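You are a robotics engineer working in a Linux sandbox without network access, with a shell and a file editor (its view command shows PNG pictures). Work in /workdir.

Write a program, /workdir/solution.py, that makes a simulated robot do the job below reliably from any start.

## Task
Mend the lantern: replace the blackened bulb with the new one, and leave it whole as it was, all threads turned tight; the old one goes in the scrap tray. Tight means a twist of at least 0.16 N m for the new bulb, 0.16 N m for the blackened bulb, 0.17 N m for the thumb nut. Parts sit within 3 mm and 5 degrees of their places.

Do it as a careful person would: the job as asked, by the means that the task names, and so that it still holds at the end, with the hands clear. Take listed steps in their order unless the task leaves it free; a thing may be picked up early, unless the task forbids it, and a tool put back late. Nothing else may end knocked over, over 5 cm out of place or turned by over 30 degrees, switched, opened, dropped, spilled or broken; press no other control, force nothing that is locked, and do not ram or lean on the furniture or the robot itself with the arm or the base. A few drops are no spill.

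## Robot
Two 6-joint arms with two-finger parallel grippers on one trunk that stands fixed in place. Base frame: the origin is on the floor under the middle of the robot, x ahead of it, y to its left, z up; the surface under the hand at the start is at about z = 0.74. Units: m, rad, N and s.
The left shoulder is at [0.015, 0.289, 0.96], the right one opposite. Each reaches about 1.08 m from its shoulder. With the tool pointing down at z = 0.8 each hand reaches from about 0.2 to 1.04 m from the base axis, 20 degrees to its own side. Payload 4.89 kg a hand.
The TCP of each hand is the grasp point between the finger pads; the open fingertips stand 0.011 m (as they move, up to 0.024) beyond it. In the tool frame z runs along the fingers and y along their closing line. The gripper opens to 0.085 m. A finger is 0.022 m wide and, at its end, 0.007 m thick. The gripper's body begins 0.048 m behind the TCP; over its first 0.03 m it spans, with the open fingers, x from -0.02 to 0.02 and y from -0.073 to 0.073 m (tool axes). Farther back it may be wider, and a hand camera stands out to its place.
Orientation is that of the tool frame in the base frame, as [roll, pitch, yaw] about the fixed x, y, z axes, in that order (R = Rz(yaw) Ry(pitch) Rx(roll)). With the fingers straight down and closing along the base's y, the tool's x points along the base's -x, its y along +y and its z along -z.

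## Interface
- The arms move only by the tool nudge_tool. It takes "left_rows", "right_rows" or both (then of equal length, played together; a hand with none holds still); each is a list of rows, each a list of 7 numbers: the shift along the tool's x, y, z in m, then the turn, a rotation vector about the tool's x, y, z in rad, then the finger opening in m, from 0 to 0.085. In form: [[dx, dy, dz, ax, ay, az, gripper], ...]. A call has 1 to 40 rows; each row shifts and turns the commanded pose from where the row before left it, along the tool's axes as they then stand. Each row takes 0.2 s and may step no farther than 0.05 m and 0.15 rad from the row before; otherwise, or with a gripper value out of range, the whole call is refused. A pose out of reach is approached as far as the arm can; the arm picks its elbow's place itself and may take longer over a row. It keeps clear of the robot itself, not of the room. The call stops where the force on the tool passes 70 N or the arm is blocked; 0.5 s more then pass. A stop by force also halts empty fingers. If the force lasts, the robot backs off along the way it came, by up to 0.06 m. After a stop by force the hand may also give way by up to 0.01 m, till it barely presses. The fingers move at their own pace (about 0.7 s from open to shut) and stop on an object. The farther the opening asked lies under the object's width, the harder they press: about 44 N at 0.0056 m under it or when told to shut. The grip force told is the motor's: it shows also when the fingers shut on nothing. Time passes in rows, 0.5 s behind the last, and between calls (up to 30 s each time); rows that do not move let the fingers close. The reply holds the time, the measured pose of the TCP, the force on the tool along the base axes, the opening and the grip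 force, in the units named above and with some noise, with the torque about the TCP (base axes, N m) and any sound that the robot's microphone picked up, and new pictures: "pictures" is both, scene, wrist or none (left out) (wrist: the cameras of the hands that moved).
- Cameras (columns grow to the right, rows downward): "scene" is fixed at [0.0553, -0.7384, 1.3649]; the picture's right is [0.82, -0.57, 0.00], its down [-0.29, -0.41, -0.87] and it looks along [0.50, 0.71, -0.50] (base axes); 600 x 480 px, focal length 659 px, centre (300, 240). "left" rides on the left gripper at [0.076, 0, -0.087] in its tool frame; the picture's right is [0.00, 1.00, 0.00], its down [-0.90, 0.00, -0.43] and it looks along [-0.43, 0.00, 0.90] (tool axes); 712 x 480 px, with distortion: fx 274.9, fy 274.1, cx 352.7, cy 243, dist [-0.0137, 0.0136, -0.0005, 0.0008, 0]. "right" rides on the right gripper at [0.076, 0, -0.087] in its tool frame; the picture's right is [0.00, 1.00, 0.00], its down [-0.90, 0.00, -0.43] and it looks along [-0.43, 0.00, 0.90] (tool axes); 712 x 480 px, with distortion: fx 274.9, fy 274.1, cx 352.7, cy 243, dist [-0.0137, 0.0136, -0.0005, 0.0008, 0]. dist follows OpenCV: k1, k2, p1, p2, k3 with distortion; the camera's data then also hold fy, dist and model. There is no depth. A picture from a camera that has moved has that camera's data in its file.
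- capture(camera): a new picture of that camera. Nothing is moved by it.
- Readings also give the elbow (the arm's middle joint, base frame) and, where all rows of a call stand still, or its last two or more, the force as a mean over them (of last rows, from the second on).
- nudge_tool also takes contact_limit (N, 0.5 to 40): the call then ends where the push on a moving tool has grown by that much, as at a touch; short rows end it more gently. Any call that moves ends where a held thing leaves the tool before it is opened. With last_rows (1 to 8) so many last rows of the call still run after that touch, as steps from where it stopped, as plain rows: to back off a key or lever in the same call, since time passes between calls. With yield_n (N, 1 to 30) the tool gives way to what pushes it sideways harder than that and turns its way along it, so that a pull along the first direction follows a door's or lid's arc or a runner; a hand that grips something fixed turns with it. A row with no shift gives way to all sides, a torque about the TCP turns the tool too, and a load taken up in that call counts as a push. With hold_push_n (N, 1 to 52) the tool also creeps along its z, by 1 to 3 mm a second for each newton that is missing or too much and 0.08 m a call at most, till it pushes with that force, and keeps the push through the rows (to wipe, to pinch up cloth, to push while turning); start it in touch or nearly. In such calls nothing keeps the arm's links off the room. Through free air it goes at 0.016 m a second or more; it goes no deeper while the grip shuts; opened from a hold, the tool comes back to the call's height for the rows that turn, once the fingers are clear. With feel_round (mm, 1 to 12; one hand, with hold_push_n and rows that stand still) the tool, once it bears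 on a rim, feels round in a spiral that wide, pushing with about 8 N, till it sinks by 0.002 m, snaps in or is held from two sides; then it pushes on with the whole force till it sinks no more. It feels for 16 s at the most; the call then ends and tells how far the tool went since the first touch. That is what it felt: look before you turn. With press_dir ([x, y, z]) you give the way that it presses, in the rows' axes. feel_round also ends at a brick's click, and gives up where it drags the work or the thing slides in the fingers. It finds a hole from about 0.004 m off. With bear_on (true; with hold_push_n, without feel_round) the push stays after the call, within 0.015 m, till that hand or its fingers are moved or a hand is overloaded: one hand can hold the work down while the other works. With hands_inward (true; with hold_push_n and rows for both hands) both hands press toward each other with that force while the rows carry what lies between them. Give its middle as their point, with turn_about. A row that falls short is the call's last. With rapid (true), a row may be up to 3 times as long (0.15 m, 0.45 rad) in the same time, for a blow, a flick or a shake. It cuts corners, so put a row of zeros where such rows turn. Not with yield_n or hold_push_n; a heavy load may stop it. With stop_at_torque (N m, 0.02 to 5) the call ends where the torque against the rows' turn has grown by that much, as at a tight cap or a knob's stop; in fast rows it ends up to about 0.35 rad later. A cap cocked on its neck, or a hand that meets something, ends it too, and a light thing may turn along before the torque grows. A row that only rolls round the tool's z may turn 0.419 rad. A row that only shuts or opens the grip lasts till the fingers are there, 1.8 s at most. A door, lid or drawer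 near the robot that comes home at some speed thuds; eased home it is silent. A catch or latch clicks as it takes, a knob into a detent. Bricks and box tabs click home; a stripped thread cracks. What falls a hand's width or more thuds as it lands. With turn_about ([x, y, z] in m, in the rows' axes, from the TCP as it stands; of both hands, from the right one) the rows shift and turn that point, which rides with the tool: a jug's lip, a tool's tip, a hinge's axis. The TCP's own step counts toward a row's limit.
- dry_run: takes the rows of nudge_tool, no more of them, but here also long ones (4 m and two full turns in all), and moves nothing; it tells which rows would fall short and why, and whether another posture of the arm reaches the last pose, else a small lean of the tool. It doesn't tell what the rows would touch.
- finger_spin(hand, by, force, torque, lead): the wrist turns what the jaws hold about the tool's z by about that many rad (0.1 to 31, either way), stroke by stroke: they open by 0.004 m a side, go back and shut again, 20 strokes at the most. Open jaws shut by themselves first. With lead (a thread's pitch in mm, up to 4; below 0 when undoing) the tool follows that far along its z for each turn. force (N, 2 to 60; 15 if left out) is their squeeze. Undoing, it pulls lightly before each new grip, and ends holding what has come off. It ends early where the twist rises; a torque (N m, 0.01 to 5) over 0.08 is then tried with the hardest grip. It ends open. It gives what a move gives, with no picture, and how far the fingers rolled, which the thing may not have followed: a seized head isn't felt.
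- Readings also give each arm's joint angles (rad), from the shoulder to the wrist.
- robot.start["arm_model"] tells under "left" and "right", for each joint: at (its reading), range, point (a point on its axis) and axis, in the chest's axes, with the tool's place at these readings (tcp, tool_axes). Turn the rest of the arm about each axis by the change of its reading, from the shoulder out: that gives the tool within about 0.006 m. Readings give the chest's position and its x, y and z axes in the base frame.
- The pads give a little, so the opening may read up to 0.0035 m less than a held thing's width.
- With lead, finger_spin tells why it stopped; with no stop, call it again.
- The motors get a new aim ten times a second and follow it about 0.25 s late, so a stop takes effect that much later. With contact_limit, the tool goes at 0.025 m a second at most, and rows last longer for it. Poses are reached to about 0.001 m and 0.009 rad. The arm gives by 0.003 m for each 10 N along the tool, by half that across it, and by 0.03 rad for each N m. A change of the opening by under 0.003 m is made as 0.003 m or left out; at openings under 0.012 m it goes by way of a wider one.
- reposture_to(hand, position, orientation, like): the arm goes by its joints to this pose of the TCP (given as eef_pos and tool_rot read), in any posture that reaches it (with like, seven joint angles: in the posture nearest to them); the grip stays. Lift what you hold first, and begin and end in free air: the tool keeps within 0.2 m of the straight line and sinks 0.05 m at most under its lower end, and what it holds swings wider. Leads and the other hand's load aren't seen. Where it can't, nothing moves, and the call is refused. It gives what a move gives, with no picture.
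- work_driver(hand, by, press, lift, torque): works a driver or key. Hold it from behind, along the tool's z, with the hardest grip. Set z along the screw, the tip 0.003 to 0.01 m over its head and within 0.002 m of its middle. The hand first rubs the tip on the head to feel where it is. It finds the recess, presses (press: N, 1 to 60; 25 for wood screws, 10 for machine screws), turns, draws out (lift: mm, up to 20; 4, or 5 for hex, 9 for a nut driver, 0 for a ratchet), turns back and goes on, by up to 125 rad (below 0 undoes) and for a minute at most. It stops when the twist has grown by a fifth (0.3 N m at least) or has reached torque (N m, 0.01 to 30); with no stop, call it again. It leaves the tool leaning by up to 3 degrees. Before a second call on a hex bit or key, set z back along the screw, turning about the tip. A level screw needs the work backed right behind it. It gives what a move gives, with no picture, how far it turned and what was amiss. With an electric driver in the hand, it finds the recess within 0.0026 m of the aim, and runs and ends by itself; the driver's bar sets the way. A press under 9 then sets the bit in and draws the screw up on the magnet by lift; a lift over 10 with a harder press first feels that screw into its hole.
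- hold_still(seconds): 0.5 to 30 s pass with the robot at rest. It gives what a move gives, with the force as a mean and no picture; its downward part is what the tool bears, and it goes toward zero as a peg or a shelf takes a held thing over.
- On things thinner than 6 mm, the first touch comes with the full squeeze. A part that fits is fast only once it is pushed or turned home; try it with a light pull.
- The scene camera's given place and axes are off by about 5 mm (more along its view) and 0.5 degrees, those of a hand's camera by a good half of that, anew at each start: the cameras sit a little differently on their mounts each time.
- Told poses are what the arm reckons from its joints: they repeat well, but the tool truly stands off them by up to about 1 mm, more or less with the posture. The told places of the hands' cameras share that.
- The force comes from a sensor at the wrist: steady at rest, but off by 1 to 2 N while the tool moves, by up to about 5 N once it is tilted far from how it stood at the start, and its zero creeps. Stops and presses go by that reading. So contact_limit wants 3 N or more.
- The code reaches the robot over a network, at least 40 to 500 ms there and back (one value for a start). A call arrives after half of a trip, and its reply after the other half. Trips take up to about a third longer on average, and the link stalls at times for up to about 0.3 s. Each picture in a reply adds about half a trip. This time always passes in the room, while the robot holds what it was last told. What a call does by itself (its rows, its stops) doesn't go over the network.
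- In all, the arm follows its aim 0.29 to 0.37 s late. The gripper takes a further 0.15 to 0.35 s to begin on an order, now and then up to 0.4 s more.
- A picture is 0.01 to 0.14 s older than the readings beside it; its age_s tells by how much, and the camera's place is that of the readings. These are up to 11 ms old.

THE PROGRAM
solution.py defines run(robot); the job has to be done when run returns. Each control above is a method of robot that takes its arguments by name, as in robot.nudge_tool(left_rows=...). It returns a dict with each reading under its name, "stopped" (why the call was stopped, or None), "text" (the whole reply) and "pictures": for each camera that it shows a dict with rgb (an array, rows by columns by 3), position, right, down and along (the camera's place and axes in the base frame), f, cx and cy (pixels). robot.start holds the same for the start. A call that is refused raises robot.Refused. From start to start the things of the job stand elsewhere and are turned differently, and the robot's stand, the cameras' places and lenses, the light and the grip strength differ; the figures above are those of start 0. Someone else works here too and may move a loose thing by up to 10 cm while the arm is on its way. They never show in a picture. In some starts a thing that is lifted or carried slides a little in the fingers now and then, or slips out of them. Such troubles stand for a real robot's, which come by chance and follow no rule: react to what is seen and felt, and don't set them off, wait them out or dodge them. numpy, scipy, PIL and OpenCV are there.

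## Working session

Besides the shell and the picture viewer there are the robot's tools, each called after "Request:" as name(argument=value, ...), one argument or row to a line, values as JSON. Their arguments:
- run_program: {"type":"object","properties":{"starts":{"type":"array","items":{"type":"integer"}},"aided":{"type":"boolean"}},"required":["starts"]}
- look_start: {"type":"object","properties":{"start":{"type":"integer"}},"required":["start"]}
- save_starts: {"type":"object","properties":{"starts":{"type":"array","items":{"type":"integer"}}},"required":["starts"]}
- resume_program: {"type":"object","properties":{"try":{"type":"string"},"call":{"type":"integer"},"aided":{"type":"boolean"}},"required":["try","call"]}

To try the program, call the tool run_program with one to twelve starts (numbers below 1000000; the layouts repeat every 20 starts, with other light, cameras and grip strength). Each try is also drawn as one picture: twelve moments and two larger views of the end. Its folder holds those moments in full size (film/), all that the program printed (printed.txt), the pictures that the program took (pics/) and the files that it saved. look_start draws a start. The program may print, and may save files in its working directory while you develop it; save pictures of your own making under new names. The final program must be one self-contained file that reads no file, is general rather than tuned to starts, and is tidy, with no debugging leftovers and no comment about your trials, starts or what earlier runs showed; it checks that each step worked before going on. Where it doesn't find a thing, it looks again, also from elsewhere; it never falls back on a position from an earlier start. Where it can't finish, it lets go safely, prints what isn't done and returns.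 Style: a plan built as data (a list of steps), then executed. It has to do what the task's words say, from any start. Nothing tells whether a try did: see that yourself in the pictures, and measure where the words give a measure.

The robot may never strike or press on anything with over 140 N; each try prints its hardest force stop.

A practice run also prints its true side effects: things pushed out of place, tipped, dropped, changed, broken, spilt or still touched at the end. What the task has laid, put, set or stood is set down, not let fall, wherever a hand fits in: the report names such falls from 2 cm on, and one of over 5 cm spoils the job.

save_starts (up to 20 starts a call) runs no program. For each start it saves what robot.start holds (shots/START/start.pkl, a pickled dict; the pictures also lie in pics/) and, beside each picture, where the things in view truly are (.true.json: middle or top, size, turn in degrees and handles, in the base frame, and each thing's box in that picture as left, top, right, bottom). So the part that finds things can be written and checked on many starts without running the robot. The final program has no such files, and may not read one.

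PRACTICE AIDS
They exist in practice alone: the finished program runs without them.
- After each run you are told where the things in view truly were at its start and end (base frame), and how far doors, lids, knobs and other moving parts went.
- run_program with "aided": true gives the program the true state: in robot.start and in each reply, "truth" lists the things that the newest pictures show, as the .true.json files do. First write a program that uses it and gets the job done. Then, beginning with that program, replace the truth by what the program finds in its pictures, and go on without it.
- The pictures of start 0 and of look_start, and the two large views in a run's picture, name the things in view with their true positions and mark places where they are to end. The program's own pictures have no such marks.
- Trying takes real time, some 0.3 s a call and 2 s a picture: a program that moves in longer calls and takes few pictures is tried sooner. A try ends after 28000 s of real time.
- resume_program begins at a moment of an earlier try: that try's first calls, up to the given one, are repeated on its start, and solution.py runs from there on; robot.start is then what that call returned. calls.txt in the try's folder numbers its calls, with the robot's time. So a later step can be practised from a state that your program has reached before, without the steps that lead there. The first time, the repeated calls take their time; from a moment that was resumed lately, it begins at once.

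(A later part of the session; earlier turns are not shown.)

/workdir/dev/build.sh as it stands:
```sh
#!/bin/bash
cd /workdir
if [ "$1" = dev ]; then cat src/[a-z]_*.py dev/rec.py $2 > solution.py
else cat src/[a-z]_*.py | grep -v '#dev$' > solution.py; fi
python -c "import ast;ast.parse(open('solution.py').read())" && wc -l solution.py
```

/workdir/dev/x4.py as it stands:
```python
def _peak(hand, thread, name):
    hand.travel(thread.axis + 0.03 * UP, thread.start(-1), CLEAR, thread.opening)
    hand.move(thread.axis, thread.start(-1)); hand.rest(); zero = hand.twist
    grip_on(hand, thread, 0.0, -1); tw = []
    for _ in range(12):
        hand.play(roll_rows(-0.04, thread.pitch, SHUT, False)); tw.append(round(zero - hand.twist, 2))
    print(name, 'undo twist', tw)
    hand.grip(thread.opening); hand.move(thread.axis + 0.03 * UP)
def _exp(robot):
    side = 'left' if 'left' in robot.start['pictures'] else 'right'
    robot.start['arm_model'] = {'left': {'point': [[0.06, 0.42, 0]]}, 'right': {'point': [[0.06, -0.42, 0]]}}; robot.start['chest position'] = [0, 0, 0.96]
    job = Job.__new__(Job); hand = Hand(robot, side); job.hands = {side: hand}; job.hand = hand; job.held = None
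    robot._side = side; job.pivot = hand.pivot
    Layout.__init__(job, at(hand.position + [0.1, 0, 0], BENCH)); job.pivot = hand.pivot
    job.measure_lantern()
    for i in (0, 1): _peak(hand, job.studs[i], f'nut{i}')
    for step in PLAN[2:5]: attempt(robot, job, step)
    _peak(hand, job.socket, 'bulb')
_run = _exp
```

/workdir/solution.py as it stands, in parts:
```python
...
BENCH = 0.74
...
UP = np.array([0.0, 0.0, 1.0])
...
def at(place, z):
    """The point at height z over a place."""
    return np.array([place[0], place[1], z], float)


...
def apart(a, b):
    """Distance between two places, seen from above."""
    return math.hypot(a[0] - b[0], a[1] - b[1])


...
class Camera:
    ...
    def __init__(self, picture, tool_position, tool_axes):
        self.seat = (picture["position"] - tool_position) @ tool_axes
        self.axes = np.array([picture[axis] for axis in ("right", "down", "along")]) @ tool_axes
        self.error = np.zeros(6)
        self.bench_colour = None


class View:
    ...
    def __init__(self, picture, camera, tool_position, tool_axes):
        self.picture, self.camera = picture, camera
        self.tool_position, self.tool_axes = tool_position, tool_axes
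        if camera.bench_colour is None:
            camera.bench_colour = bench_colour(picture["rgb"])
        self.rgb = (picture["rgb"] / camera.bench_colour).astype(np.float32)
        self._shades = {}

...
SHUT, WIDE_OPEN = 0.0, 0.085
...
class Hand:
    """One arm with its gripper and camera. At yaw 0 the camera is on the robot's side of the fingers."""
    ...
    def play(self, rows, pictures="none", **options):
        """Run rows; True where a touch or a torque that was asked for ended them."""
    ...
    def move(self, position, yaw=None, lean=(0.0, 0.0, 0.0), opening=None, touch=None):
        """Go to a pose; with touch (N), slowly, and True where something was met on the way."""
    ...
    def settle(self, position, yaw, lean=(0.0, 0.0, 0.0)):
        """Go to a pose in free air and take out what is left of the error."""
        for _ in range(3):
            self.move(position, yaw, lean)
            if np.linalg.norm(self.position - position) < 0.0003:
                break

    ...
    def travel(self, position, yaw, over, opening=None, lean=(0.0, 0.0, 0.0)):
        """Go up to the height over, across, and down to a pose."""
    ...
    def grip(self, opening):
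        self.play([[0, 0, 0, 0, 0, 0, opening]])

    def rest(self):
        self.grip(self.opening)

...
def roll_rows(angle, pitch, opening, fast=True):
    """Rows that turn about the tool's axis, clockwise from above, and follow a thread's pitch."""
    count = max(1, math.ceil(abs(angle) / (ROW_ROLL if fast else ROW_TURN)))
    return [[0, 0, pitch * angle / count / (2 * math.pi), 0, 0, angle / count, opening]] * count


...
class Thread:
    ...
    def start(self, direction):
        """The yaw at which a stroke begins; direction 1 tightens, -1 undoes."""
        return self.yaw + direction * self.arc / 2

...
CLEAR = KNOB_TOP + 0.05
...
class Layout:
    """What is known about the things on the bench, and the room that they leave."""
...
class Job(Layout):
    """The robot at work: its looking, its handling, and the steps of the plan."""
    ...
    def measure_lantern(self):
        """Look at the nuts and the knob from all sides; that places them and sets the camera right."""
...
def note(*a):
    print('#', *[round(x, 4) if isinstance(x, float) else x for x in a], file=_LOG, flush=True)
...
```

Request:
resume_program(
  try="021_start130",
  call=575,
  aided=true,
)

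```text
start 130: the program ran to its end; ended at 1627 s after 258 calls; force stops 0; side effects: none; picture: runs/022_start130/film.png
truly, at the start (base frame, m): caged glass middle [0.613, 0.04, 0.824], turned -90.0 degrees; new bulb middle [0.494, 0.129, 0.781], turned -103.0 degrees; thumb nut middle [0.613, 0.102, 0.782], turned -90.0 degrees; thumb nut middle [0.613, -0.022, 0.782], turned -90.0 degrees; blackened bulb middle [0.613, 0.04, 0.807], turned -90.0 degrees; scrap tray top [0.65, -0.113, 0.744], turned -89.0 degrees; green bus bar middle [0.638, -0.255, 0.747], turned 0.0 degrees; brown bus bar middle [0.638, -0.295, 0.747], turned 0.0 degrees; blue bus bar middle [0.638, -0.335, 0.747], turned 0.0 degrees; socket lid middle [0.722, 0.345, 0.794], turned to -0.0 degrees (shut 0.0, open 115.0); brown mailer right inner wall middle [0.543, 0.367, 0.741], turned to 0.0 degrees (shut 90.0, open 0.0); strip gland middle [0.578, -0.387, 0.752], turned -180.0 degrees; brown mailer right wall top middle [0.543, 0.404, 0.741], turned to 0.0 degrees (shut 90.0, open 0.0); scrap tray middle [0.65, -0.113, 0.757], turned 91.0 degrees; cartridge fuse middle [0.783, -0.31, 0.76], turned -90.0 degrees; green sample socket middle [0.718, 0.345, 0.768], turned -90.0 degrees
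truly, at the end (base frame, m): caged glass middle [0.517, -0.056, 0.794], turned -90.0 degrees; new bulb middle [0.613, 0.04, 0.808], turned 121.0 degrees; thumb nut middle [0.613, 0.176, 0.747], turned 59.0 degrees; thumb nut middle [0.441, 0.004, 0.747], turned -91.0 degrees; blackened bulb middle [0.65, -0.113, 0.781], turned 85.0 degrees; scrap tray top [0.65, -0.113, 0.744], turned -89.0 degrees; bulb holder middle [0.488, 0.1, 0.75], turned -103.0 degrees; scrap tray middle [0.65, -0.113, 0.757], turned 91.0 degrees; lantern leaflet middle [0.908, 0.049, 0.873], turned -80.0 degrees; rocker switch middle [0.573, -0.52, 0.753], turned -90.0 degrees; green bus bar middle [0.638, -0.255, 0.747], turned 0.0 degrees; socket lid middle [0.722, 0.345, 0.794], turned to -0.0 degrees (shut 0.0, open 115.0); green sample socket middle [0.718, 0.345, 0.768], turned -90.0 degrees; terminal block middle [0.573, -0.465, 0.747], turned -90.0 degrees; brown mailer right inner wall middle [0.543, 0.367, 0.741], turned to 0.0 degrees (shut 90.0, open 0.0); brown bus bar middle [0.638, -0.295, 0.747], turned 0.0 degrees
truly, parts that move: socket lid turns from 0 (shut) to 115 (open) degrees: -0 at the start, -0 to -0 on the way, -0 at the end; brown mailer right inner wall turns from 90 (shut) to 0 (open) degrees: 0 at the start, 0 to 0 on the way, 0 at the end; brown mailer right wall top turns from 90 (shut) to 0 (open) degrees: 0 at the start, 0 to 0 on the way, 0 at the end; brown mailer left front ear turns from 90 (shut) to 0 (open) degrees: -0 at the start, -0 to -0 on the way, -0 at the end; brown mailer front wall turns from 90 (shut) to 0 (open) degrees: 0 at the start, 0 to 0 on the way, 0 at the end; brown mailer left outer wall turns from 90 (shut) to 0 (open) degrees: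 -0 at the start, -0 to -0 on the way, -0 at the end; brown mailer left wall top turns from 90 (shut) to 0 (open) degrees: 0 at the start, 0 to 0 on the way, 0 at the end; brown mailer left inner wall turns from 90 (shut) to 0 (open) degrees: 0 at the start, 0 to 0 on the way, 0 at the end
nut0 undo twist [0.23, 0.24, 0.27, 0.16, 0.13, 0.14, 0.1, 0.14, 0.11, 0.08, 0.08, 0.08]
nut1 undo twist [0.09, 0.18, 0.22, 0.2, 0.16, 0.16, 0.15, 0.15, 0.1, 0.11, 0.1, -0.03]
bulb undo twist [0.26, 0.25, 0.23, 0.19, 0.17, 0.13, 0.12, 0.08, 0.06, 0.04, 0.05, 0.05]
```

Request:
resume_program(
  try="021_start133",
  call=631,
  aided=true,
)

```text
start 133: the program ran to its end; ended at 1592 s after 258 calls; force stops 0; side effects: none; picture: runs/023_start133/film.png
truly, at the start (base frame, m): caged glass middle [0.563, 0.04, 0.824], turned -90.0 degrees; new bulb middle [0.386, 0.05, 0.781], turned -99.0 degrees; thumb nut middle [0.563, 0.102, 0.782], turned -90.0 degrees; thumb nut middle [0.563, -0.022, 0.782], turned -90.0 degrees; blackened bulb middle [0.563, 0.04, 0.807], turned -90.0 degrees; scrap tray top [0.528, -0.13, 0.744], turned 90.0 degrees; socket lid middle [0.672, 0.345, 0.794], turned to -0.0 degrees (shut 0.0, open 115.0); scrap tray middle [0.528, -0.13, 0.757], turned -90.0 degrees; green bus bar middle [0.588, -0.255, 0.747], turned 0.0 degrees; brown bus bar middle [0.588, -0.295, 0.747], turned 0.0 degrees; green sample socket middle [0.668, 0.345, 0.768], turned -90.0 degrees; blue bus bar middle [0.588, -0.335, 0.747], turned 0.0 degrees; strip gland middle [0.528, -0.387, 0.752], turned -180.0 degrees; cartridge fuse middle [0.733, -0.31, 0.76], turned -90.0 degrees; brown mailer right inner wall middle [0.493, 0.367, 0.741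], turned to 0.0 degrees (shut 90.0, open 0.0); fuse block middle [0.733, -0.31, 0.747], turned -90.0 degrees
truly, at the end (base frame, m): caged glass middle [0.459, 0.119, 0.794], turned -94.0 degrees; new bulb middle [0.563, 0.04, 0.808], turned -178.0 degrees; thumb nut middle [0.563, 0.176, 0.747], turned 56.0 degrees; thumb nut middle [0.451, -0.036, 0.747], turned -87.0 degrees; blackened bulb middle [0.528, -0.13, 0.781], turned 84.0 degrees; scrap tray top [0.528, -0.13, 0.744], turned 90.0 degrees; scrap tray middle [0.528, -0.13, 0.757], turned -90.0 degrees; bulb holder middle [0.381, 0.02, 0.75], turned -99.0 degrees; lantern leaflet middle [0.828, 0.036, 0.873], turned -96.0 degrees; rocker switch middle [0.523, -0.52, 0.753], turned -90.0 degrees; green bus bar middle [0.588, -0.255, 0.747], turned 0.0 degrees; terminal block middle [0.523, -0.465, 0.747], turned -90.0 degrees; socket lid middle [0.672, 0.345, 0.794], turned to -0.0 degrees (shut 0.0, open 115.0); green sample socket middle [0.668, 0.345, 0.768], turned -90.0 degrees; strip base middle [0.618, -0.535, 0.769], turned -90.0 degrees; brown mailer right inner wall middle [0.493, 0.367, 0.741], turned to 0.0 degrees (shut 90.0, open 0.0)
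truly, parts that move: socket lid turns from 0 (shut) to 115 (open) degrees: -0 at the start, -0 to -0 on the way, -0 at the end; brown mailer right inner wall turns from 90 (shut) to 0 (open) degrees: 0 at the start, 0 to 0 on the way, 0 at the end; brown mailer right wall top turns from 90 (shut) to 0 (open) degrees: 0 at the start, 0 to 0 on the way, 0 at the end; brown mailer right back ear turns from 90 (shut) to 0 (open) degrees: 0 at the start, 0 to 0 on the way, 0 at the end; brown mailer right outer wall turns from 90 (shut) to 0 (open) degrees: -0 at the start, -0 to -0 on the way, -0 at the end; brown mailer right lid wing turns from 90 (shut) to 0 (open) degrees: 0 at the start, 0 to 0 on the way, 0 at the end; brown mailer right front ear turns from 90 (shut) to 0 (open) degrees: -0 at the start, -0 to -0 on the way, -0 at the end
nut0 undo twist [0.26, 0.23, 0.23, 0.2, 0.19, 0.14, 0.15, 0.1, 0.11, 0.09, 0.06, 0.05]
nut1 undo twist [0.07, 0.02, 0.0, 0.14, 0.17, 0.15, 0.11, 0.11, 0.07, 0.07, 0.05, 0.05]
bulb undo twist [0.3, 0.26, 0.24, 0.22, 0.17, 0.17, 0.13, 0.11, 0.09, 0.07, 0.05, 0.03]
```

```bash
cd /workdir; for r in 023_start133 022_start130; do echo == $r; awk '/^# calibrated/{f=1} /^# STEP/{exit} f' runs/$r/log.txt | sed -e 's/ nud / /' | cut -c1-150 | grep -v calibrated | tail -38; done
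```

```text
== 023_start133
24 t1160  563.1,101.6,831.7 y-2.20 F-0.8,-0.9,0.7 M0.11,-0.1,0.0 w0.0333 g0.1 
25 t1161  563.0,101.8,802.0 y-2.20 F-1.0,-0.7,0.8 M0.06,-0.14,-0.01 w0.0333 g0.1 
26 t1162  562.9,101.9,801.9 y-2.20 F-0.9,-0.7,0.7 M0.08,-0.12,0.0 w0.0333 g0.1 
27 t1164  562.9,101.7,800.9 y-2.20 F-2.9,0.7,2.5 M0.04,-0.04,-0.05 w0.0249 g35.1 
28 t1165  562.9,101.7,800.9 y-2.16 F-0.5,-1.0,1.0 M0.12,-0.09,-0.26 w0.0249 g34.7  n(563,102,782,-63,0)
29 t1166  562.9,101.7,800.9 y-2.12 F-0.5,-0.5,0.7 M0.01,-0.11,-0.23 w0.0249 g34.8  n(563,102,782,-61,0)
30 t1166  562.9,101.7,800.9 y-2.08 F-1.0,-0.3,1.0 M0.09,-0.15,-0.23 w0.0249 g34.7  n(563,102,782,-59,0)
31 t1167  562.9,101.7,800.9 y-2.04 F0.6,-0.8,0.5 M0.06,0.01,-0.2 w0.0249 g35.0  n(563,102,782,-57,0)
32 t1168  562.9,101.7,800.9 y-2.00 F0.2,-0.8,1.0 M0.04,-0.07,-0.19 w0.0249 g34.3  n(563,102,782,-54,0)
33 t1169  562.9,101.7,800.9 y-1.96 F1.0,-0.7,0.2 M0.06,-0.05,-0.14 w0.0249 g34.6  n(563,102,782,-52,0)
34 t1170  562.9,101.7,800.9 y-1.92 F-0.8,-1.0,0.7 M0.08,-0.11,-0.15 w0.0249 g35.0  n(563,102,782,-50,0)
35 t1171  562.9,101.7,800.9 y-1.87 F-0.2,-0.3,0.7 M0.06,-0.05,-0.1 w0.0249 g34.9  n(563,102,782,-47,0)
36 t1172  562.9,101.7,800.9 y-1.84 F-0.3,-1.0,0.9 M0.1,-0.12,-0.11 w0.0249 g35.4  n(563,102,782,-45,0)
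37 t1172  562.9,101.7,800.9 y-1.80 F0.0,-0.7,0.2 M0.05,-0.05,-0.09 w0.0249 g34.6  n(563,102,782,-43,0)
38 t1173  562.9,101.7,800.9 y-1.76 F-0.4,-0.9,0.6 M0.11,-0.02,-0.06 w0.0249 g35.5  n(563,102,782,-41,0)
39 t1174  562.9,101.7,800.9 y-1.72 F-1.0,-0.5,0.7 M0.06,-0.1,-0.05 w0.0249 g35.0  n(563,102,782,-38,0)
40 t1176  562.9,101.7,801.0 y-1.71 F-0.5,-0.7,1.0 M0.07,-0.06,-0.02 w0.0336 g0.0 
41 t1176  562.3,102.1,831.3 y-1.71 F-0.7,-0.3,0.0 M0.02,-0.1,-0.02 w0.0336 g0.0 
42 t1178  562.3,101.6,928.4 y-1.71 F-0.4,-0.6,-0.1 M0.05,-0.07,-0.04 w0.0336 g0.1 
43 t1182  562.2,-21.8,928.7 y0.94 F-1.1,-0.4,0.3 M0.02,-0.16,-0.01 w0.0336 g0.1 
44 t1183  563.2,-23.1,831.3 y0.95 F-0.6,-0.4,1.2 M0.02,-0.08,-0.01 w0.0336 g0.1 
45 t1184  562.6,-22.5,801.8 y0.94 F-0.4,-0.9,0.2 M0.1,-0.07,0.0 w0.0336 g0.0 
46 t1185  562.5,-22.3,801.3 y0.94 F-0.7,-0.9,0.6 M0.11,-0.11,0.0 w0.0336 g0.1 
47 t1187  563.0,-21.8,801.4 y0.95 F-0.5,-0.8,0.2 M0.09,-0.09,0.02 w0.0249 g34.4 
48 t1188  563.0,-21.8,801.2 y0.98 F-1.0,-0.4,0.9 M0.07,-0.15,-0.07 w0.0243 g34.9 
49 t1188  563.0,-21.7,801.0 y1.03 F-0.7,-0.3,0.5 M0.03,-0.1,-0.02 w0.0243 g34.8 
50 t1190  563.0,-21.8,800.9 y1.07 F1.1,-1.6,-2.6 M-0.01,-0.16,0.0 w0.0239 g34.8 
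51 t1191  563.0,-21.8,800.9 y1.10 F-1.4,-0.6,-1.0 M0.08,-0.06,-0.14 w0.0239 g34.5 
52 t1192  563.0,-21.7,800.9 y1.14 F-1.4,-0.8,-1.0 M0.17,-0.06,-0.17 w0.0236 g35.0  n(563,-22,782,-42,0)
53 t1193  563.0,-21.7,800.9 y1.19 F-2.0,0.2,-0.9 M-0.01,-0.2,-0.15 w0.0236 g34.6  n(563,-22,782,-39,0)
54 t1194  563.0,-21.7,800.9 y1.22 F-3.0,1.7,-2.1 M0.01,-0.13,-0.11 w0.0236 g34.9  n(563,-22,782,-37,0)
55 t1195  562.9,-21.7,800.9 y1.27 F-4.0,1.6,-1.4 M0.05,-0.15,-0.11 w0.0236 g35.2  n(563,-22,782,-35,0)
56 t1196  562.9,-21.7,800.9 y1.30 F-3.0,2.2,-2.2 M-0.04,-0.17,-0.07 w0.0236 g35.1  n(563,-22,782,-33,0)
57 t1196  562.9,-21.7,800.9 y1.35 F-2.4,1.9,-1.7 M-0.02,0.02,-0.07 w0.0236 g34.9  n(563,-22,782,-30,0)
58 t1197  562.9,-21.7,800.9 y1.38 F-3.2,2.1,-2.0 M-0.07,-0.14,-0.05 w0.0236 g34.1  n(563,-22,782,-28,0)
59 t1198  562.8,-21.7,800.9 y1.42 F-3.6,2.4,-0.8 M0.05,-0.19,-0.05 w0.0236 g35.0  n(563,-22,782,-26,0)
60 t1201  562.7,-21.5,799.8 y1.42 F-0.6,-0.7,0.4 M0.09,-0.08,-0.01 w0.0329 g0.0 
61 t1202  562.8,-22.7,833.1 y1.42 F-0.2,-0.7,0.4 M0.07,-0.04,-0.03 w0.0329 g0.0 
== 022_start130
24 t1168  612.9,102.3,831.6 y-2.20 F0.8,1.0,1.4 M-0.14,0.12,0.01 w0.0328 g0.0 
25 t1169  613.1,102.3,801.2 y-2.20 F-0.4,0.0,0.8 M0.01,-0.04,0.02 w0.0328 g0.1 
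26 t1170  612.8,102.3,801.4 y-2.20 F-0.2,0.0,0.2 M-0.01,-0.02,0.03 w0.0328 g0.0 
27 t1172  613.0,102.1,801.5 y-2.20 F3.2,-1.2,0.9 M-0.03,0.07,0.05 w0.0248 g43.1 
28 t1172  613.0,102.1,801.5 y-2.16 F0.2,0.6,1.5 M-0.07,0.26,-0.2 w0.0248 g43.0  n(613,102,782,-62,0)
29 t1174  613.0,102.1,801.5 y-2.12 F-1.2,1.1,2.3 M0.07,0.08,-0.21 w0.0248 g42.9  n(613,102,782,-59,0)
30 t1174  613.0,102.1,801.5 y-2.08 F2.2,0.8,0.3 M-0.08,0.04,-0.24 w0.0248 g43.0  n(613,102,782,-57,0)
31 t1176  613.0,102.1,801.5 y-2.04 F1.5,0.3,0.4 M-0.19,0.09,-0.13 w0.0248 g43.2  n(613,102,782,-55,0)
32 t1176  613.0,102.1,801.5 y-2.00 F1.5,1.2,1.1 M-0.23,0.01,-0.1 w0.0248 g42.7  n(613,102,782,-52,0)
33 t1178  613.0,102.1,801.5 y-1.96 F0.9,1.1,1.1 M-0.16,-0.05,-0.11 w0.0248 g43.2  n(613,102,782,-50,0)
34 t1178  613.0,102.1,801.5 y-1.92 F0.8,1.0,0.2 M-0.25,0.1,-0.07 w0.0248 g42.4  n(613,102,782,-48,0)
35 t1180  613.0,102.1,801.5 y-1.88 F0.5,0.9,1.1 M-0.02,-0.04,-0.11 w0.0248 g42.4  n(613,102,782,-46,0)
36 t1181  613.0,102.1,801.5 y-1.84 F-0.4,0.4,1.1 M-0.04,-0.1,-0.08 w0.0248 g42.9  n(613,102,782,-43,0)
37 t1182  613.0,102.1,801.5 y-1.80 F0.9,1.5,0.9 M-0.1,0.1,-0.05 w0.0248 g42.5  n(613,102,782,-41,0)
38 t1183  613.0,102.1,801.5 y-1.76 F0.5,2.1,1.7 M-0.25,0.09,-0.05 w0.0248 g42.6  n(613,102,782,-39,0)
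39 t1184  613.0,102.1,801.5 y-1.71 F-0.4,0.5,1.2 M-0.09,-0.01,-0.05 w0.0248 g42.4  n(613,102,782,-36,0)
40 t1185  613.0,102.2,801.5 y-1.71 F0.0,0.9,0.5 M-0.12,0.0,0.02 w0.0332 g0.0 
41 t1186  612.8,102.3,831.1 y-1.71 F0.0,0.8,0.4 M-0.12,0.01,0.0 w0.0332 g0.1 
42 t1187  612.9,102.3,928.8 y-1.71 F-0.8,0.9,1.0 M-0.14,-0.12,-0.01 w0.0332 g0.1 
43 t1192  612.4,-21.5,928.3 y0.95 F-0.3,1.1,0.5 M-0.15,-0.02,0.0 w0.0332 g0.1 
44 t1193  612.4,-21.8,831.2 y0.94 F0.3,0.8,1.3 M-0.13,0.05,0.01 w0.0332 g0.0 
45 t1194  613.2,-22.1,801.4 y0.94 F-0.1,0.2,1.4 M-0.03,-0.01,0.04 w0.0332 g0.1 
46 t1195  613.1,-22.0,801.5 y0.94 F0.0,0.2,1.5 M-0.02,0.0,0.03 w0.0332 g0.1 
47 t1197  612.9,-21.9,801.5 y0.95 F-0.2,1.1,1.9 M0.09,0.21,0.1 w0.0244 g43.4 
48 t1198  612.9,-21.9,801.5 y0.98 F0.7,0.5,1.1 M-0.07,0.07,-0.06 w0.024 g42.5 
49 t1199  612.9,-21.9,801.5 y1.01 F-1.2,1.0,0.5 M-0.14,-0.07,-0.15 w0.024 g42.5  n(613,-22,782,-48,0)
50 t1200  612.9,-21.9,801.5 y1.06 F0.8,0.0,1.5 M-0.01,0.05,-0.19 w0.0236 g42.6  n(613,-22,782,-47,0)
51 t1201  612.9,-21.9,801.5 y1.09 F-1.5,0.5,2.3 M0.04,0.02,-0.17 w0.0236 g42.6  n(613,-22,782,-45,0)
52 t1202  612.9,-21.9,801.5 y1.14 F1.5,-0.1,1.1 M0.0,0.1,-0.13 w0.0236 g42.3  n(613,-22,782,-43,0)
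53 t1203  612.9,-22.0,801.5 y1.17 F1.1,0.7,1.5 M-0.07,0.13,-0.13 w0.0236 g43.1  n(613,-22,782,-41,0)
54 t1204  612.9,-22.0,801.5 y1.22 F0.7,0.8,1.5 M0.06,0.24,-0.12 w0.0236 g43.2  n(613,-22,782,-38,0)
55 t1205  612.9,-22.0,801.5 y1.26 F-1.4,1.7,2.6 M-0.05,-0.1,-0.12 w0.0236 g42.2  n(613,-22,782,-36,0)
56 t1206  612.9,-22.0,801.5 y1.30 F-1.7,2.3,2.5 M-0.21,-0.02,-0.07 w0.0236 g42.2  n(613,-22,782,-34,0)
57 t1207  612.9,-22.0,801.5 y1.34 F-0.6,0.7,0.9 M-0.16,-0.18,-0.08 w0.0236 g43.0  n(613,-22,782,-31,0)
58 t1208  612.9,-22.0,801.5 y1.38 F0.1,0.6,1.1 M-0.09,-0.03,-0.07 w0.0236 g42.4  n(613,-22,782,-29,0)
59 t1209  613.0,-22.0,801.5 y1.42 F-0.1,1.2,0.8 M-0.15,-0.02,0.06 w0.0236 g42.4  n(613,-22,782,-27,0)
60 t1211  612.9,-22.0,801.5 y1.42 F0.2,0.9,0.6 M-0.12,0.03,0.02 w0.0328 g0.1 
61 t1212  612.9,-21.3,831.5 y1.42 F-0.3,0.8,0.5 M-0.12,-0.04,0.0 w0.0328 g0.1 
```

```bash
cd /workdir; for r in 020_start119 020_start100; do echo == $r; grep -v '^# tighten' runs/$r/log.txt | awk '{a[NR]=$0} /^# tight /{n++; if(n>1){for(i=NR-13;i<=NR;i++)print a[i]; print "--"}}' | sed -e 's/ nud / /' -e 's/STOP \(.\{12\}\).\{28\}/STOP \1/'| cut -c1-150; done
```

```text
== 020_start119
435 t841  563.3,201.7,800.9 y-0.95 F0.6,0.3,0.6 M-0.06,-0.16,-0.01 w0.0243 g35.0 
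436 t843 stop_at=0.13 563.2,201.8,800.7 y-1.49 F-0.5,0.9,0.6 M-0.06,-0.03,-0.13 w0.024 g35.3 STOP the torque g n(563,202,782,-51,0)
437 t844  563.2,201.8,800.7 y-1.56 F-0.2,1.2,0.9 M-0.18,-0.02,0.14 w0.0235 g34.6  n(563,202,782,-54,0)
438 t845  563.2,201.8,800.7 y-1.64 F-0.6,1.2,0.6 M-0.15,-0.09,0.18 w0.0235 g34.9  n(563,202,782,-58,0)
439 t846  563.2,201.8,800.7 y-1.70 F-1.1,0.7,0.5 M-0.08,-0.12,0.2 w0.0235 g34.7  n(563,202,782,-62,0)
440 t847  563.2,201.8,800.6 y-1.75 F0.0,1.1,-0.2 M-0.12,0.0,0.25 w0.0235 g34.7  n(563,202,782,-64,0)
441 t848  563.2,201.9,800.6 y-1.78 F-0.8,0.8,0.3 M-0.12,-0.1,0.29 w0.0235 g35.0  n(563,202,782,-65,0)
442 t849  563.2,201.9,800.6 y-1.80 F-0.5,1.1,0.9 M-0.12,-0.08,0.26 w0.0235 g34.7  n(563,202,782,-66,0)
443 t850  563.2,201.9,800.6 y-1.83 F0.3,0.6,0.2 M-0.12,-0.03,0.33 w0.024 g35.0  n(563,202,782,-68,0)
444 t850  563.2,201.9,800.6 y-1.85 F0.0,-0.2,0.4 M0.03,-0.17,0.26 w0.024 g35.3  n(563,202,782,-69,0)
445 t852  563.3,201.9,800.6 y-1.88 F-0.4,0.5,0.5 M-0.08,-0.01,0.32 w0.024 g34.6  n(563,202,782,-70,0)
446 t852  563.3,201.9,800.6 y-1.90 F0.7,0.1,0.3 M0.0,-0.1,0.28 w0.024 g35.4  n(563,202,782,-71,0)
447 t854  563.2,201.9,800.6 y-1.91 F-0.6,0.5,0.2 M-0.08,-0.09,-0.01 w0.0327 g0.0 
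# tight -0.0001 0.0 -0.01
--
553 t1031  563.3,77.8,801.7 y2.20 F-0.5,0.4,0.2 M-0.07,-0.08,-0.03 w0.0327 g0.0 
554 t1033  563.3,77.8,801.8 y2.19 F-0.5,0.3,0.4 M-0.06,-0.12,-0.02 w0.024 g35.3 
555 t1035 stop_at=0.13 563.2,77.8,801.6 y0.95 F-1.1,1.3,1.0 M-0.18,-0.03,0.01 w0.024 g34.8  n(563,78,782,59,0)
556 t1037  563.3,77.7,801.7 y2.20 F0.3,0.6,0.5 M-0.1,0.04,-0.01 w0.0327 g0.0 
557 t1039  563.3,77.7,801.7 y2.20 F0.0,0.9,0.7 M-0.13,0.05,0.0 w0.0243 g35.0 
558 t1041 stop_at=0.13 563.1,77.6,801.5 y0.95 F-0.7,0.7,0.2 M-0.11,-0.07,0.01 w0.024 g34.8  n(563,78,782,-13,0)
559 t1043  563.3,77.6,801.6 y2.20 F0.0,1.0,0.1 M-0.14,0.01,-0.02 w0.0332 g0.0 
560 t1045  563.4,77.8,801.6 y2.19 F-0.2,1.5,0.7 M-0.11,0.02,0.02 w0.0243 g34.9 
561 t1046 stop_at=0.13 563.4,77.7,801.4 y1.82 F-0.2,0.9,0.3 M-0.16,-0.09,-0.19 w0.024 g34.6 STOP the torque g n(563,78,782,-38,0)
562 t1047  563.4,77.7,801.4 y1.76 F0.7,0.1,0.1 M-0.03,0.04,0.25 w0.024 g34.7  n(563,78,782,-41,0)
563 t1048  563.4,77.6,801.4 y1.73 F-1.1,0.6,0.5 M-0.16,-0.19,0.3 w0.024 g35.0  n(563,78,782,-43,0)
564 t1049  563.4,77.6,801.4 y1.72 F0.2,0.1,0.2 M-0.15,-0.17,0.27 w0.024 g34.8  n(563,78,782,-44,0)
565 t1050  563.4,77.6,801.4 y1.71 F-0.7,0.2,0.5 M-0.03,-0.12,0.0 w0.0327 g0.2 
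# tight -0.0 -0.02 0.0
--
== 020_start100
432 t881 stop_at=0.13 563.4,2.1,801.6 y-2.19 F0.2,-0.1,-1.0 M-0.02,0.0,0.07 w0.0241 g44.0  n(563,2,782,-52,0)
433 t883  563.4,2.2,801.6 y-0.95 F0.3,-0.4,-0.8 M0.05,0.05,0.03 w0.0329 g0.0 
434 t885  563.3,2.1,801.7 y-0.94 F0.0,-0.6,-1.0 M0.03,0.05,0.05 w0.0241 g43.7 
435 t886 stop_at=0.13 563.4,2.1,801.7 y-1.29 F0.4,-1.1,-0.9 M0.14,0.06,-0.13 w0.0241 g43.8 STOP the torque g n(563,2,782,-73,0)
436 t887  563.4,2.1,801.6 y-1.34 F-0.8,-1.7,0.5 M0.04,0.01,0.26 w0.0241 g43.8  n(563,2,782,-76,0)
437 t888  563.4,2.1,801.6 y-1.38 F1.2,-0.5,-0.9 M0.18,0.08,0.2 w0.0241 g43.6  n(563,2,782,-78,0)
438 t889  563.4,2.1,801.6 y-1.46 F0.0,-0.9,-1.0 M0.06,-0.09,0.32 w0.0241 g44.2  n(563,2,782,-82,0)
439 t890  563.4,2.1,801.6 y-1.48 F1.5,-0.2,-0.5 M0.13,0.26,0.22 w0.0241 g44.1  n(563,2,782,-83,0)
440 t891  563.4,2.1,801.6 y-1.53 F0.9,-0.7,-0.9 M0.1,0.07,0.35 w0.0241 g43.9  n(563,2,782,-86,0)
441 t892  563.3,2.1,801.6 y-1.56 F1.6,-0.2,-0.9 M0.11,0.2,0.2 w0.0241 g43.6  n(563,2,782,-88,0)
442 t893  563.4,2.1,801.5 y-1.63 F0.5,-0.5,-0.8 M0.09,0.07,0.41 w0.0241 g44.1  n(563,2,782,-91,0)
443 t894  563.4,2.1,801.5 y-1.66 F0.1,-0.5,-0.7 M0.05,0.05,0.39 w0.0241 g43.6  n(563,2,782,-92,0)
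444 t896  563.4,2.1,801.5 y-1.67 F0.5,-0.3,-1.1 M0.03,0.08,0.02 w0.0329 g0.0  n(563,2,782,-93,0)
# tight -0.0001 0.03 0.02
--
551 t1084 stop_at=0.13 563.8,-121.1,801.5 y0.94 F1.5,-0.5,-0.6 M0.13,0.14,0.05 w0.0241 g43.5  n(563,-122,782,56,0)
552 t1086  563.6,-121.3,803.3 y2.19 F0.7,-0.5,-1.1 M0.07,0.09,0.03 w0.0329 g0.1 
553 t1088  562.9,-121.4,801.1 y2.19 F-1.1,-2.0,-0.8 M0.03,0.19,0.05 w0.0241 g43.9 
554 t1091 stop_at=0.13 563.4,-121.5,800.9 y0.95 F1.8,-0.7,-1.1 M0.11,0.09,0.1 w0.0241 g43.8  n(563,-122,782,-16,0)
555 t1093  563.9,-121.4,801.4 y2.20 F0.7,-0.4,-0.5 M0.07,0.12,0.03 w0.0329 g0.1 
556 t1095  563.1,-121.4,801.2 y2.20 F2.2,0.3,-0.8 M0.11,0.06,0.07 w0.0241 g44.0 
557 t1096 stop_at=0.13 563.2,-121.3,801.1 y1.91 F0.9,-0.9,-1.1 M0.11,0.13,-0.16 w0.0237 g43.9 STOP the torque g n(563,-122,782,-34,0)
558 t1098  563.3,-121.3,801.1 y1.84 F-0.7,-1.7,2.7 M0.09,0.04,0.14 w0.0237 g44.1  n(563,-122,782,-38,0)
559 t1099  563.3,-121.3,801.0 y1.77 F1.0,-0.9,0.9 M0.07,0.23,0.32 w0.0237 g44.6  n(563,-122,782,-41,0)
560 t1100  563.3,-121.3,801.0 y1.74 F1.1,-0.5,1.6 M0.03,0.2,0.25 w0.0241 g43.9  n(563,-122,782,-43,0)
561 t1101  563.3,-121.3,801.0 y1.71 F1.8,-1.0,1.8 M0.1,0.31,0.33 w0.0241 g43.4  n(563,-122,782,-45,0)
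562 t1102  563.3,-121.3,800.9 y1.68 F0.2,-1.1,2.1 M0.07,0.05,0.38 w0.0241 g43.9  n(563,-122,782,-46,0)
563 t1104  563.1,-121.4,800.0 y1.67 F0.3,-0.8,-0.8 M0.1,0.04,0.03 w0.0329 g0.1 
# tight -0.0 0.03 0.03
--
```

```bash
cd /workdir; for s in 122 123 124 125 126 127 128 129 130 131 132 133; do echo -n "$s: "; tail -36 runs/021_start$s/calls.txt | awk 'NR>1{printf "%.1f ", $2-p} {p=$2}'; echo; done; for r in 020_start101 015_start60 015_start62; do echo == $r; grep -v '^# tighten' runs/$r/log.txt | awk '{a[NR]=$0} /^# tight /{n++; if(n>2){for(i=NR-11;i<=NR;i++)print a[i]; print "--"}}' | sed -e 's/ nud / /' -e 's/STOP \(.\{12\}\).\{28\}/STOP \1/'| cut -c1-150; done
```

```text
122: 2.4 1.8 1.6 2.1 1.8 1.6 2.2 1.9 1.6 2.4 2.0 2.8 2.5 1.7 2.8 2.0 2.0 1.5 1.2 1.2 1.1 1.2 1.3 1.2 1.2 1.6 1.2 1.2 1.8 3.5 1.2 1.3 1.2 2.4 1.2 
123: 1.4 2.1 1.7 1.5 2.1 1.6 1.4 2.0 1.8 1.4 2.0 1.8 2.7 2.0 1.6 2.6 2.0 1.6 1.3 1.0 1.0 1.0 1.1 1.0 1.0 1.2 1.2 1.0 1.5 3.2 1.2 1.1 1.0 2.3 1.0 
124: 1.6 2.2 1.7 1.5 2.3 1.9 1.6 2.3 1.9 3.6 3.0 1.9 2.7 2.2 1.7 1.4 1.1 1.2 1.1 1.2 1.1 1.1 1.1 1.1 1.1 1.5 1.2 1.1 1.7 3.3 1.3 1.2 1.2 2.3 1.1 
125: 2.2 2.0 1.6 2.2 2.0 1.6 2.2 2.0 1.8 2.6 1.8 2.8 2.2 1.8 2.8 2.0 2.0 1.6 1.2 1.2 1.2 1.2 1.2 1.2 1.3 1.4 1.1 1.2 1.8 3.5 1.2 1.3 1.2 2.6 1.2 
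126: 1.8 1.3 2.1 1.7 1.4 1.9 1.6 1.3 2.0 1.8 2.5 2.1 1.5 2.6 2.0 1.7 1.2 1.0 0.9 1.0 1.0 0.9 1.0 0.9 1.0 1.4 1.2 1.0 1.5 3.1 1.0 1.0 1.0 2.3 0.9 
127: 1.3 1.9 1.7 1.3 1.9 1.7 1.3 2.0 1.5 1.3 1.9 1.5 1.3 1.9 1.5 2.5 2.1 1.7 2.5 1.9 1.7 1.2 0.9 0.9 0.9 1.3 1.1 0.9 1.3 3.1 0.9 1.0 0.9 2.1 0.9 
128: 1.4 2.0 1.8 1.4 1.9 1.8 1.4 2.0 1.5 1.4 2.0 1.8 2.6 1.9 1.6 2.6 2.0 1.8 1.3 1.0 1.0 1.0 0.9 1.0 1.0 1.6 1.0 1.0 1.5 3.2 1.0 1.0 1.0 2.3 1.0 
129: 1.3 2.0 1.5 1.5 1.9 1.6 1.3 2.2 1.5 3.1 1.9 1.6 3.5 2.3 1.7 1.8 1.8 1.0 0.9 1.0 1.0 0.9 1.0 0.9 1.0 1.3 1.2 0.9 1.5 3.1 0.9 1.1 0.9 2.3 0.9 
130: 1.8 1.4 2.4 1.8 1.5 2.0 1.6 1.4 1.8 1.8 2.8 2.2 1.8 2.6 2.0 1.8 1.5 1.0 1.0 1.0 1.0 1.0 1.1 1.0 1.1 1.8 1.0 1.0 1.6 3.2 1.0 1.1 1.0 2.4 1.0 
131: 1.5 1.3 2.1 1.5 1.3 1.9 1.7 1.3 2.1 1.5 3.4 2.9 1.7 2.5 2.0 1.5 1.3 0.9 0.9 0.9 0.9 0.9 0.9 0.9 0.9 1.3 0.9 0.9 1.4 3.1 0.9 1.0 0.9 2.3 0.9 
132: 2.0 1.7 2.4 1.8 1.6 2.4 1.9 1.5 2.1 2.0 2.9 2.2 2.0 2.8 2.3 2.0 1.8 1.3 1.2 1.3 1.2 1.3 1.2 1.2 1.2 1.6 1.4 1.2 1.9 3.4 1.2 1.5 1.2 2.6 1.2 
133: 1.4 1.3 1.9 1.6 1.3 1.9 1.6 1.3 1.9 1.4 1.3 2.1 1.4 2.5 2.1 1.6 2.6 1.8 1.9 1.3 0.9 0.9 0.8 0.9 0.9 1.2 0.9 0.9 1.3 3.1 0.8 1.0 0.9 2.1 0.9 
== 020_start101
562 t1093  713.0,78.1,801.7 y2.20 F2.7,1.4,0.2 M-0.03,0.19,-0.03 w0.0242 g42.1  n(713,78,782,89,0)
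563 t1095 stop_at=0.13 713.0,78.1,801.6 y1.76 F1.5,0.0,1.3 M0.03,0.28,-0.11 w0.0242 g41.5 STOP the torque g n(713,78,782,64,0)
564 t1096  713.0,78.1,801.6 y1.70 F1.0,0.1,0.8 M-0.02,0.19,0.12 w0.0238 g42.0  n(713,78,782,61,0)
565 t1097  713.0,78.1,801.6 y1.62 F1.4,0.1,0.4 M-0.03,0.23,0.2 w0.0238 g41.7  n(713,78,782,57,0)
566 t1098  713.0,78.1,801.6 y1.59 F1.4,-0.2,0.3 M0.0,0.18,0.17 w0.0238 g41.7  n(713,78,782,55,0)
567 t1099  713.0,78.1,801.6 y1.52 F1.5,-0.6,-0.1 M0.02,0.11,0.27 w0.0238 g42.6  n(713,78,782,52,0)
568 t1100  713.0,78.1,801.5 y1.50 F0.5,-0.1,0.6 M0.09,0.17,0.2 w0.0238 g41.7  n(713,78,782,51,0)
569 t1101  713.0,78.1,801.5 y1.46 F1.1,-0.3,0.8 M0.07,0.26,0.23 w0.0238 g41.9  n(713,78,782,49,0)
570 t1102  713.0,78.2,801.5 y1.44 F2.1,-0.7,0.4 M0.15,0.32,0.3 w0.0242 g42.1  n(713,78,782,48,0)
571 t1103  713.0,78.2,801.4 y1.41 F2.7,-1.1,0.4 M0.13,0.32,0.26 w0.0242 g42.4  n(713,78,782,46,0)
572 t1104  713.0,78.1,801.5 y1.40 F1.7,-0.2,0.5 M0.03,0.26,0.0 w0.0328 g0.0 
# tight -0.0001 -0.02 0.0
--
== 015_start60
534 t1008  563.8,-121.9,801.7 y2.20 F0.2,0.4,0.2 M-0.02,0.01,0.0 w0.0335 g0.0 
535 t1012 stop_at=0.13 563.5,-122.0,801.6 y0.95 F-0.2,0.2,-0.1 M-0.01,-0.03,0.02 w0.025 g39.3  n(563,-122,782,76,0)
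536 t1014  563.6,-122.0,801.6 y2.20 F-0.1,0.2,0.0 M0.0,-0.04,-0.01 w0.0335 g0.1 
537 t1018 stop_at=0.13 563.8,-121.8,801.4 y0.94 F0.2,0.5,-0.9 M-0.08,-0.06,0.02 w0.025 g40.0  n(563,-122,782,4,0)
538 t1020  563.8,-121.8,801.4 y2.20 F-0.4,0.2,-0.2 M-0.01,-0.06,0.01 w0.0335 g0.1 
539 t1024 stop_at=0.13 564.1,-121.0,801.0 y0.98 F-0.2,-0.1,0.3 M0.08,0.0,-0.07 w0.0246 g40.1 STOP the torque g n(563,-122,782,-45,0)
540 t1026  564.3,-120.9,801.2 y2.21 F-0.3,0.7,0.1 M-0.06,-0.06,0.01 w0.0331 g0.0 
541 t1028 stop_at=0.13 563.5,-121.9,800.9 y2.18 F-1.2,0.1,0.1 M0.02,-0.14,-0.11 w0.0246 g39.6 STOP the torque g
542 t1029  563.5,-121.9,800.9 y2.13 F0.0,0.4,-0.1 M-0.02,-0.01,0.35 w0.025 g40.0 
543 t1030  563.4,-121.9,800.8 y2.10 F1.0,0.8,0.1 M-0.09,0.08,0.31 w0.025 g39.9  n(563,-122,782,-46,0)
544 t1031  563.4,-121.9,800.8 y2.09 F0.3,0.7,0.4 M-0.08,0.02,-0.01 w0.0335 g0.0 
# tight -0.0002 0.01 -0.01
--
== 015_start62
579 t1033  662.8,-22.1,801.7 y2.20 F-0.5,-0.1,0.1 M0.02,-0.11,0.04 w0.0328 g0.0 
580 t1036 stop_at=0.28 662.6,-22.3,801.5 y0.95 F-1.4,-0.2,0.3 M0.1,-0.18,0.06 w0.0239 g44.0  n(663,-22,782,128,0)
581 t1037  662.7,-22.3,801.6 y2.20 F-0.8,-1.2,0.4 M0.19,-0.15,0.03 w0.0328 g0.0 
582 t1040 stop_at=0.13 662.8,-22.4,801.6 y0.94 F-3.7,-1.2,0.3 M0.13,-0.1,0.07 w0.0239 g43.9  n(663,-22,782,55,0)
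583 t1042  663.0,-22.1,801.6 y2.20 F-0.9,0.1,-0.1 M-0.01,-0.15,0.03 w0.0328 g0.0 
584 t1046 stop_at=0.13 662.8,-22.4,801.8 y0.95 F-0.5,-0.2,-0.2 M0.05,-0.06,0.09 w0.0239 g44.2  n(663,-22,782,-17,0)
585 t1048  663.1,-22.3,802.0 y2.20 F-0.7,-0.2,-0.3 M0.03,-0.14,0.04 w0.0328 g0.0 
586 t1050 stop_at=0.13 662.9,-22.4,802.0 y1.77 F-0.2,-0.5,0.3 M0.1,-0.09,-0.2 w0.0237 g43.8 STOP the torque g n(663,-22,782,-42,0)
587 t1051  662.9,-22.3,802.0 y1.72 F-0.3,-0.5,0.2 M0.07,-0.02,0.41 w0.0239 g43.5  n(663,-22,782,-44,0)
588 t1052  662.9,-22.3,802.0 y1.69 F-1.1,0.5,1.3 M-0.01,-0.06,0.37 w0.0239 g43.4  n(663,-22,782,-45,0)
589 t1053  662.9,-22.3,802.0 y1.68 F0.1,0.0,0.1 M0.0,-0.02,0.04 w0.0328 g0.0  n(663,-22,782,-46,0)
# tight -0.0001 0.04 0.04
--
```

```bash
cd /workdir; cat > dev/x5.py <<'EOF'
def _yaw(hand, thread):
    return min([t for t in hand.reading['truth'] if t['name'] == 'thumb nut' and 'centre' in t], key=lambda t: apart(t['centre'], thread.axis))['yaw']
def _loop(hand, thread, name):
    y = thread.yaw - 0.1
    hand.travel(thread.axis + 0.03 * UP, y, CLEAR, thread.opening)
    hand.settle(thread.axis, y); z = []
    for _ in range(8): hand.rest(); z.append(hand.twist)
    zero = np.mean(z); note(name, 'zero', z, 'yaw', _yaw(hand, thread))
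    hand.grip(SHUT)
    for sign, n, step in ((1, 10, 0.025), (-1, 14, 0.04), (1, 15, 0.04)):
        out = []
        for _ in range(n):
            hand.play(roll_rows(sign * step, thread.pitch, SHUT, False)); a = hand.twist - zero
            hand.rest(); out.append('%.1f:%.2f/%.2f' % (_yaw(hand, thread), a, hand.twist - zero))
        note(name, 'dir', sign, *out)
    hand.grip(thread.opening); note(name, 'left at', _yaw(hand, thread)); hand.move(thread.axis + 0.03 * UP)
def _exp(robot):
    side = 'left' if 'left' in robot.start['pictures'] else 'right'
    robot.start['arm_model'] = {'left': {'point': [[0.06, 0.42, 0]]}, 'right': {'point': [[0.06, -0.42, 0]]}}; robot.start['chest position'] = [0, 0, 0.96]
    job = Job.__new__(Job); hand = Hand(robot, side); job.hands = {side: hand}; job.hand = hand; job.held = None
    robot._side = side; job.pivot = hand.pivot
    Layout.__init__(job, at(hand.position + [0.1, 0, 0], BENCH)); job.pivot = hand.pivot
    job.measure_lantern()
    for i in (0, 1): _loop(hand, job.studs[i], f'nut{i}')
_run = _exp
EOF
dev/build.sh dev dev/x5.py
```

```text
1606 solution.py
```

Request:
resume_program(
  try="021_start133",
  call=631,
  aided=true,
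)

```text
start 133: the program ran to its end; ended at 1334 s after 211 calls; force stops 0; side effects: none; picture: runs/024_start133/film.png
truly, at the start (base frame, m): caged glass middle [0.563, 0.04, 0.824], turned -90.0 degrees; new bulb middle [0.386, 0.05, 0.781], turned -99.0 degrees; thumb nut middle [0.563, 0.102, 0.782], turned -90.0 degrees; thumb nut middle [0.563, -0.022, 0.782], turned -90.0 degrees; blackened bulb middle [0.563, 0.04, 0.807], turned -90.0 degrees; scrap tray top [0.528, -0.13, 0.744], turned 90.0 degrees; socket lid middle [0.672, 0.345, 0.794], turned to -0.0 degrees (shut 0.0, open 115.0); scrap tray middle [0.528, -0.13, 0.757], turned -90.0 degrees; green bus bar middle [0.588, -0.255, 0.747], turned 0.0 degrees; brown bus bar middle [0.588, -0.295, 0.747], turned 0.0 degrees; green sample socket middle [0.668, 0.345, 0.768], turned -90.0 degrees; blue bus bar middle [0.588, -0.335, 0.747], turned 0.0 degrees; strip gland middle [0.528, -0.387, 0.752], turned -180.0 degrees; cartridge fuse middle [0.733, -0.31, 0.76], turned -90.0 degrees; brown mailer right inner wall middle [0.493, 0.367, 0.741], turned to 0.0 degrees (shut 90.0, open 0.0); fuse block middle [0.733, -0.31, 0.747], turned -90.0 degrees
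truly, at the end (base frame, m): caged glass middle [0.563, 0.04, 0.824], turned -90.0 degrees; new bulb middle [0.563, 0.04, 0.807], turned 154.0 degrees; thumb nut middle [0.563, 0.102, 0.782], turned -72.0 degrees; thumb nut middle [0.563, -0.022, 0.782], turned -40.0 degrees; blackened bulb middle [0.528, -0.13, 0.781], turned 84.0 degrees; scrap tray top [0.528, -0.13, 0.744], turned 90.0 degrees; scrap tray middle [0.528, -0.13, 0.757], turned -90.0 degrees; bulb holder middle [0.381, 0.02, 0.75], turned -99.0 degrees; green bus bar middle [0.588, -0.255, 0.747], turned 0.0 degrees; lantern leaflet middle [0.828, 0.036, 0.873], turned -96.0 degrees; brown bus bar middle [0.588, -0.295, 0.747], turned 0.0 degrees; rocker switch middle [0.523, -0.52, 0.753], turned -90.0 degrees; terminal block middle [0.523, -0.465, 0.747], turned -90.0 degrees; blue bus bar middle [0.588, -0.335, 0.747], turned 0.0 degrees; strip base middle [0.618, -0.535, 0.769], turned -90.0 degrees; fuse block middle [0.733, -0.31, 0.747], turned -90.0 degrees
truly, parts that move: socket lid turns from 0 (shut) to 115 (open) degrees: -0 at the start, -0 to -0 on the way, -0 at the end; brown mailer right inner wall turns from 90 (shut) to 0 (open) degrees: 0 at the start, 0 to 0 on the way, 0 at the end; brown mailer right wall top turns from 90 (shut) to 0 (open) degrees: 0 at the start, 0 to 0 on the way, 0 at the end
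```

```bash
cd /workdir; grep '^# nut' runs/024_start133/log.txt; grep -v '^#' runs/024_start133/log.txt | awk '{print $5,$8}' | sed -n '28,46p;120,142p' | tr '\n' ';'
```

```text
# nut0 zero [-0.01, -0.01, -0.01, -0.01, -0.01, -0.02, -0.02, -0.01] yaw -65.0
# nut0 dir 1 -65.0:-0.03/-0.09 -65.0:0.05/-0.05 -65.0:0.13/0.05 -65.0:0.20/0.13 -66.0:0.24/0.16 -66.0:0.35/0.23 -67.0:0.31/0.18 -68.0:0.41/0.23 -69.0:0.36/0.20 -70.0:0.42/0.21
# nut0 dir -1 -70.0:-0.10/0.00 -70.0:-0.23/-0.09 -69.0:-0.34/-0.09 -67.0:-0.26/-0.15 -65.0:-0.31/-0.12 -62.0:-0.25/-0.05 -60.0:-0.20/-0.11 -58.0:-0.24/-0.05 -56.0:-0.18/-0.09 -53.0:-0.13/-0.04 -51.0:-0.17/-0.06 -48.0:-0.15/-0.03 -46.0:-0.07/-0.06 -44.0:-0.06/0.03
# nut0 dir 1 -45.0:0.12/0.03 -47.0:0.16/0.08 -49.0:0.17/0.04 -51.0:0.19/0.06 -53.0:0.21/0.09 -55.0:0.27/0.08 -57.0:0.25/0.10 -59.0:0.24/0.13 -61.0:0.34/0.15 -63.0:0.34/0.14 -64.0:0.32/0.20 -66.0:0.36/0.20 -68.0:0.39/0.19 -70.0:0.41/0.23 -72.0:0.40/0.24
# nut0 left at -72.0
# nut1 zero [-0.01, -0.01, -0.01, -0.01, 0.0, -0.01, -0.01, 0.0] yaw -44.0
# nut1 dir 1 -44.0:0.23/0.13 -45.0:0.22/0.13 -45.0:0.20/0.14 -45.0:0.18/0.12 -46.0:0.15/0.08 -46.0:0.20/0.10 -46.0:0.15/0.06 -46.0:0.14/0.07 -46.0:0.16/0.14 -46.0:0.15/0.01
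# nut1 dir -1 -45.0:-0.20/-0.08 -42.0:-0.19/-0.10 -40.0:-0.20/-0.08 -38.0:-0.16/-0.08 -35.0:-0.16/-0.07 -33.0:-0.13/-0.05 -31.0:-0.18/-0.05 -28.0:-0.12/-0.03 -26.0:-0.10/0.02 -24.0:-0.08/-0.00 -21.0:-0.05/-0.03 -19.0:-0.04/-0.02 -16.0:-0.04/-0.01 -14.0:-0.04/-0.03
# nut1 dir 1 -16.0:0.06/0.03 -19.0:0.07/-0.01 -20.0:0.08/0.03 -23.0:0.08/0.03 -25.0:0.10/0.02 -26.0:0.09/0.05 -26.0:0.01/-0.01 -26.0:0.09/-0.00 -28.0:0.10/0.06 -30.0:0.13/0.08 -32.0:0.13/0.06 -34.0:0.17/0.06 -36.0:0.20/0.09 -38.0:0.19/0.09 -40.0:0.26/0.10
# nut1 left at -40.0
y-1.68 w0.0333;y-1.68 w0.0333;y-1.68 w0.0333;y-1.68 w0.0333;y-1.68 w0.0333;y-1.68 w0.0333;y-1.68 w0.0333;y-1.68 w0.0333;y-1.67 w0.0243;y-1.70 w0.0243;y-1.70 w0.0239;y-1.71 w0.0239;y-1.72 w0.0239;y-1.74 w0.0239;y-1.74 w0.0239;y-1.76 w0.0236;y-1.76 w0.0236;y-1.78 w0.0236;y-1.79 w0.0236;y1.47 w0.0333;y1.47 w0.0333;y1.47 w0.0333;y1.47 w0.0333;y1.47 w0.0333;y1.47 w0.0333;y1.47 w0.0333;y1.47 w0.0333;y1.47 w0.0333;y1.47 w0.0333;y1.47 w0.0333;y1.47 w0.0249;y1.45 w0.0249;y1.45 w0.0249;y1.43 w0.0249;y1.43 w0.0249;y1.40 w0.0249;y1.40 w0.0249;y1.38 w0.0249;y1.38 w0.0249;y1.36 w0.0249;y1.35 w0.0249;y1.33 w0.0249;
```

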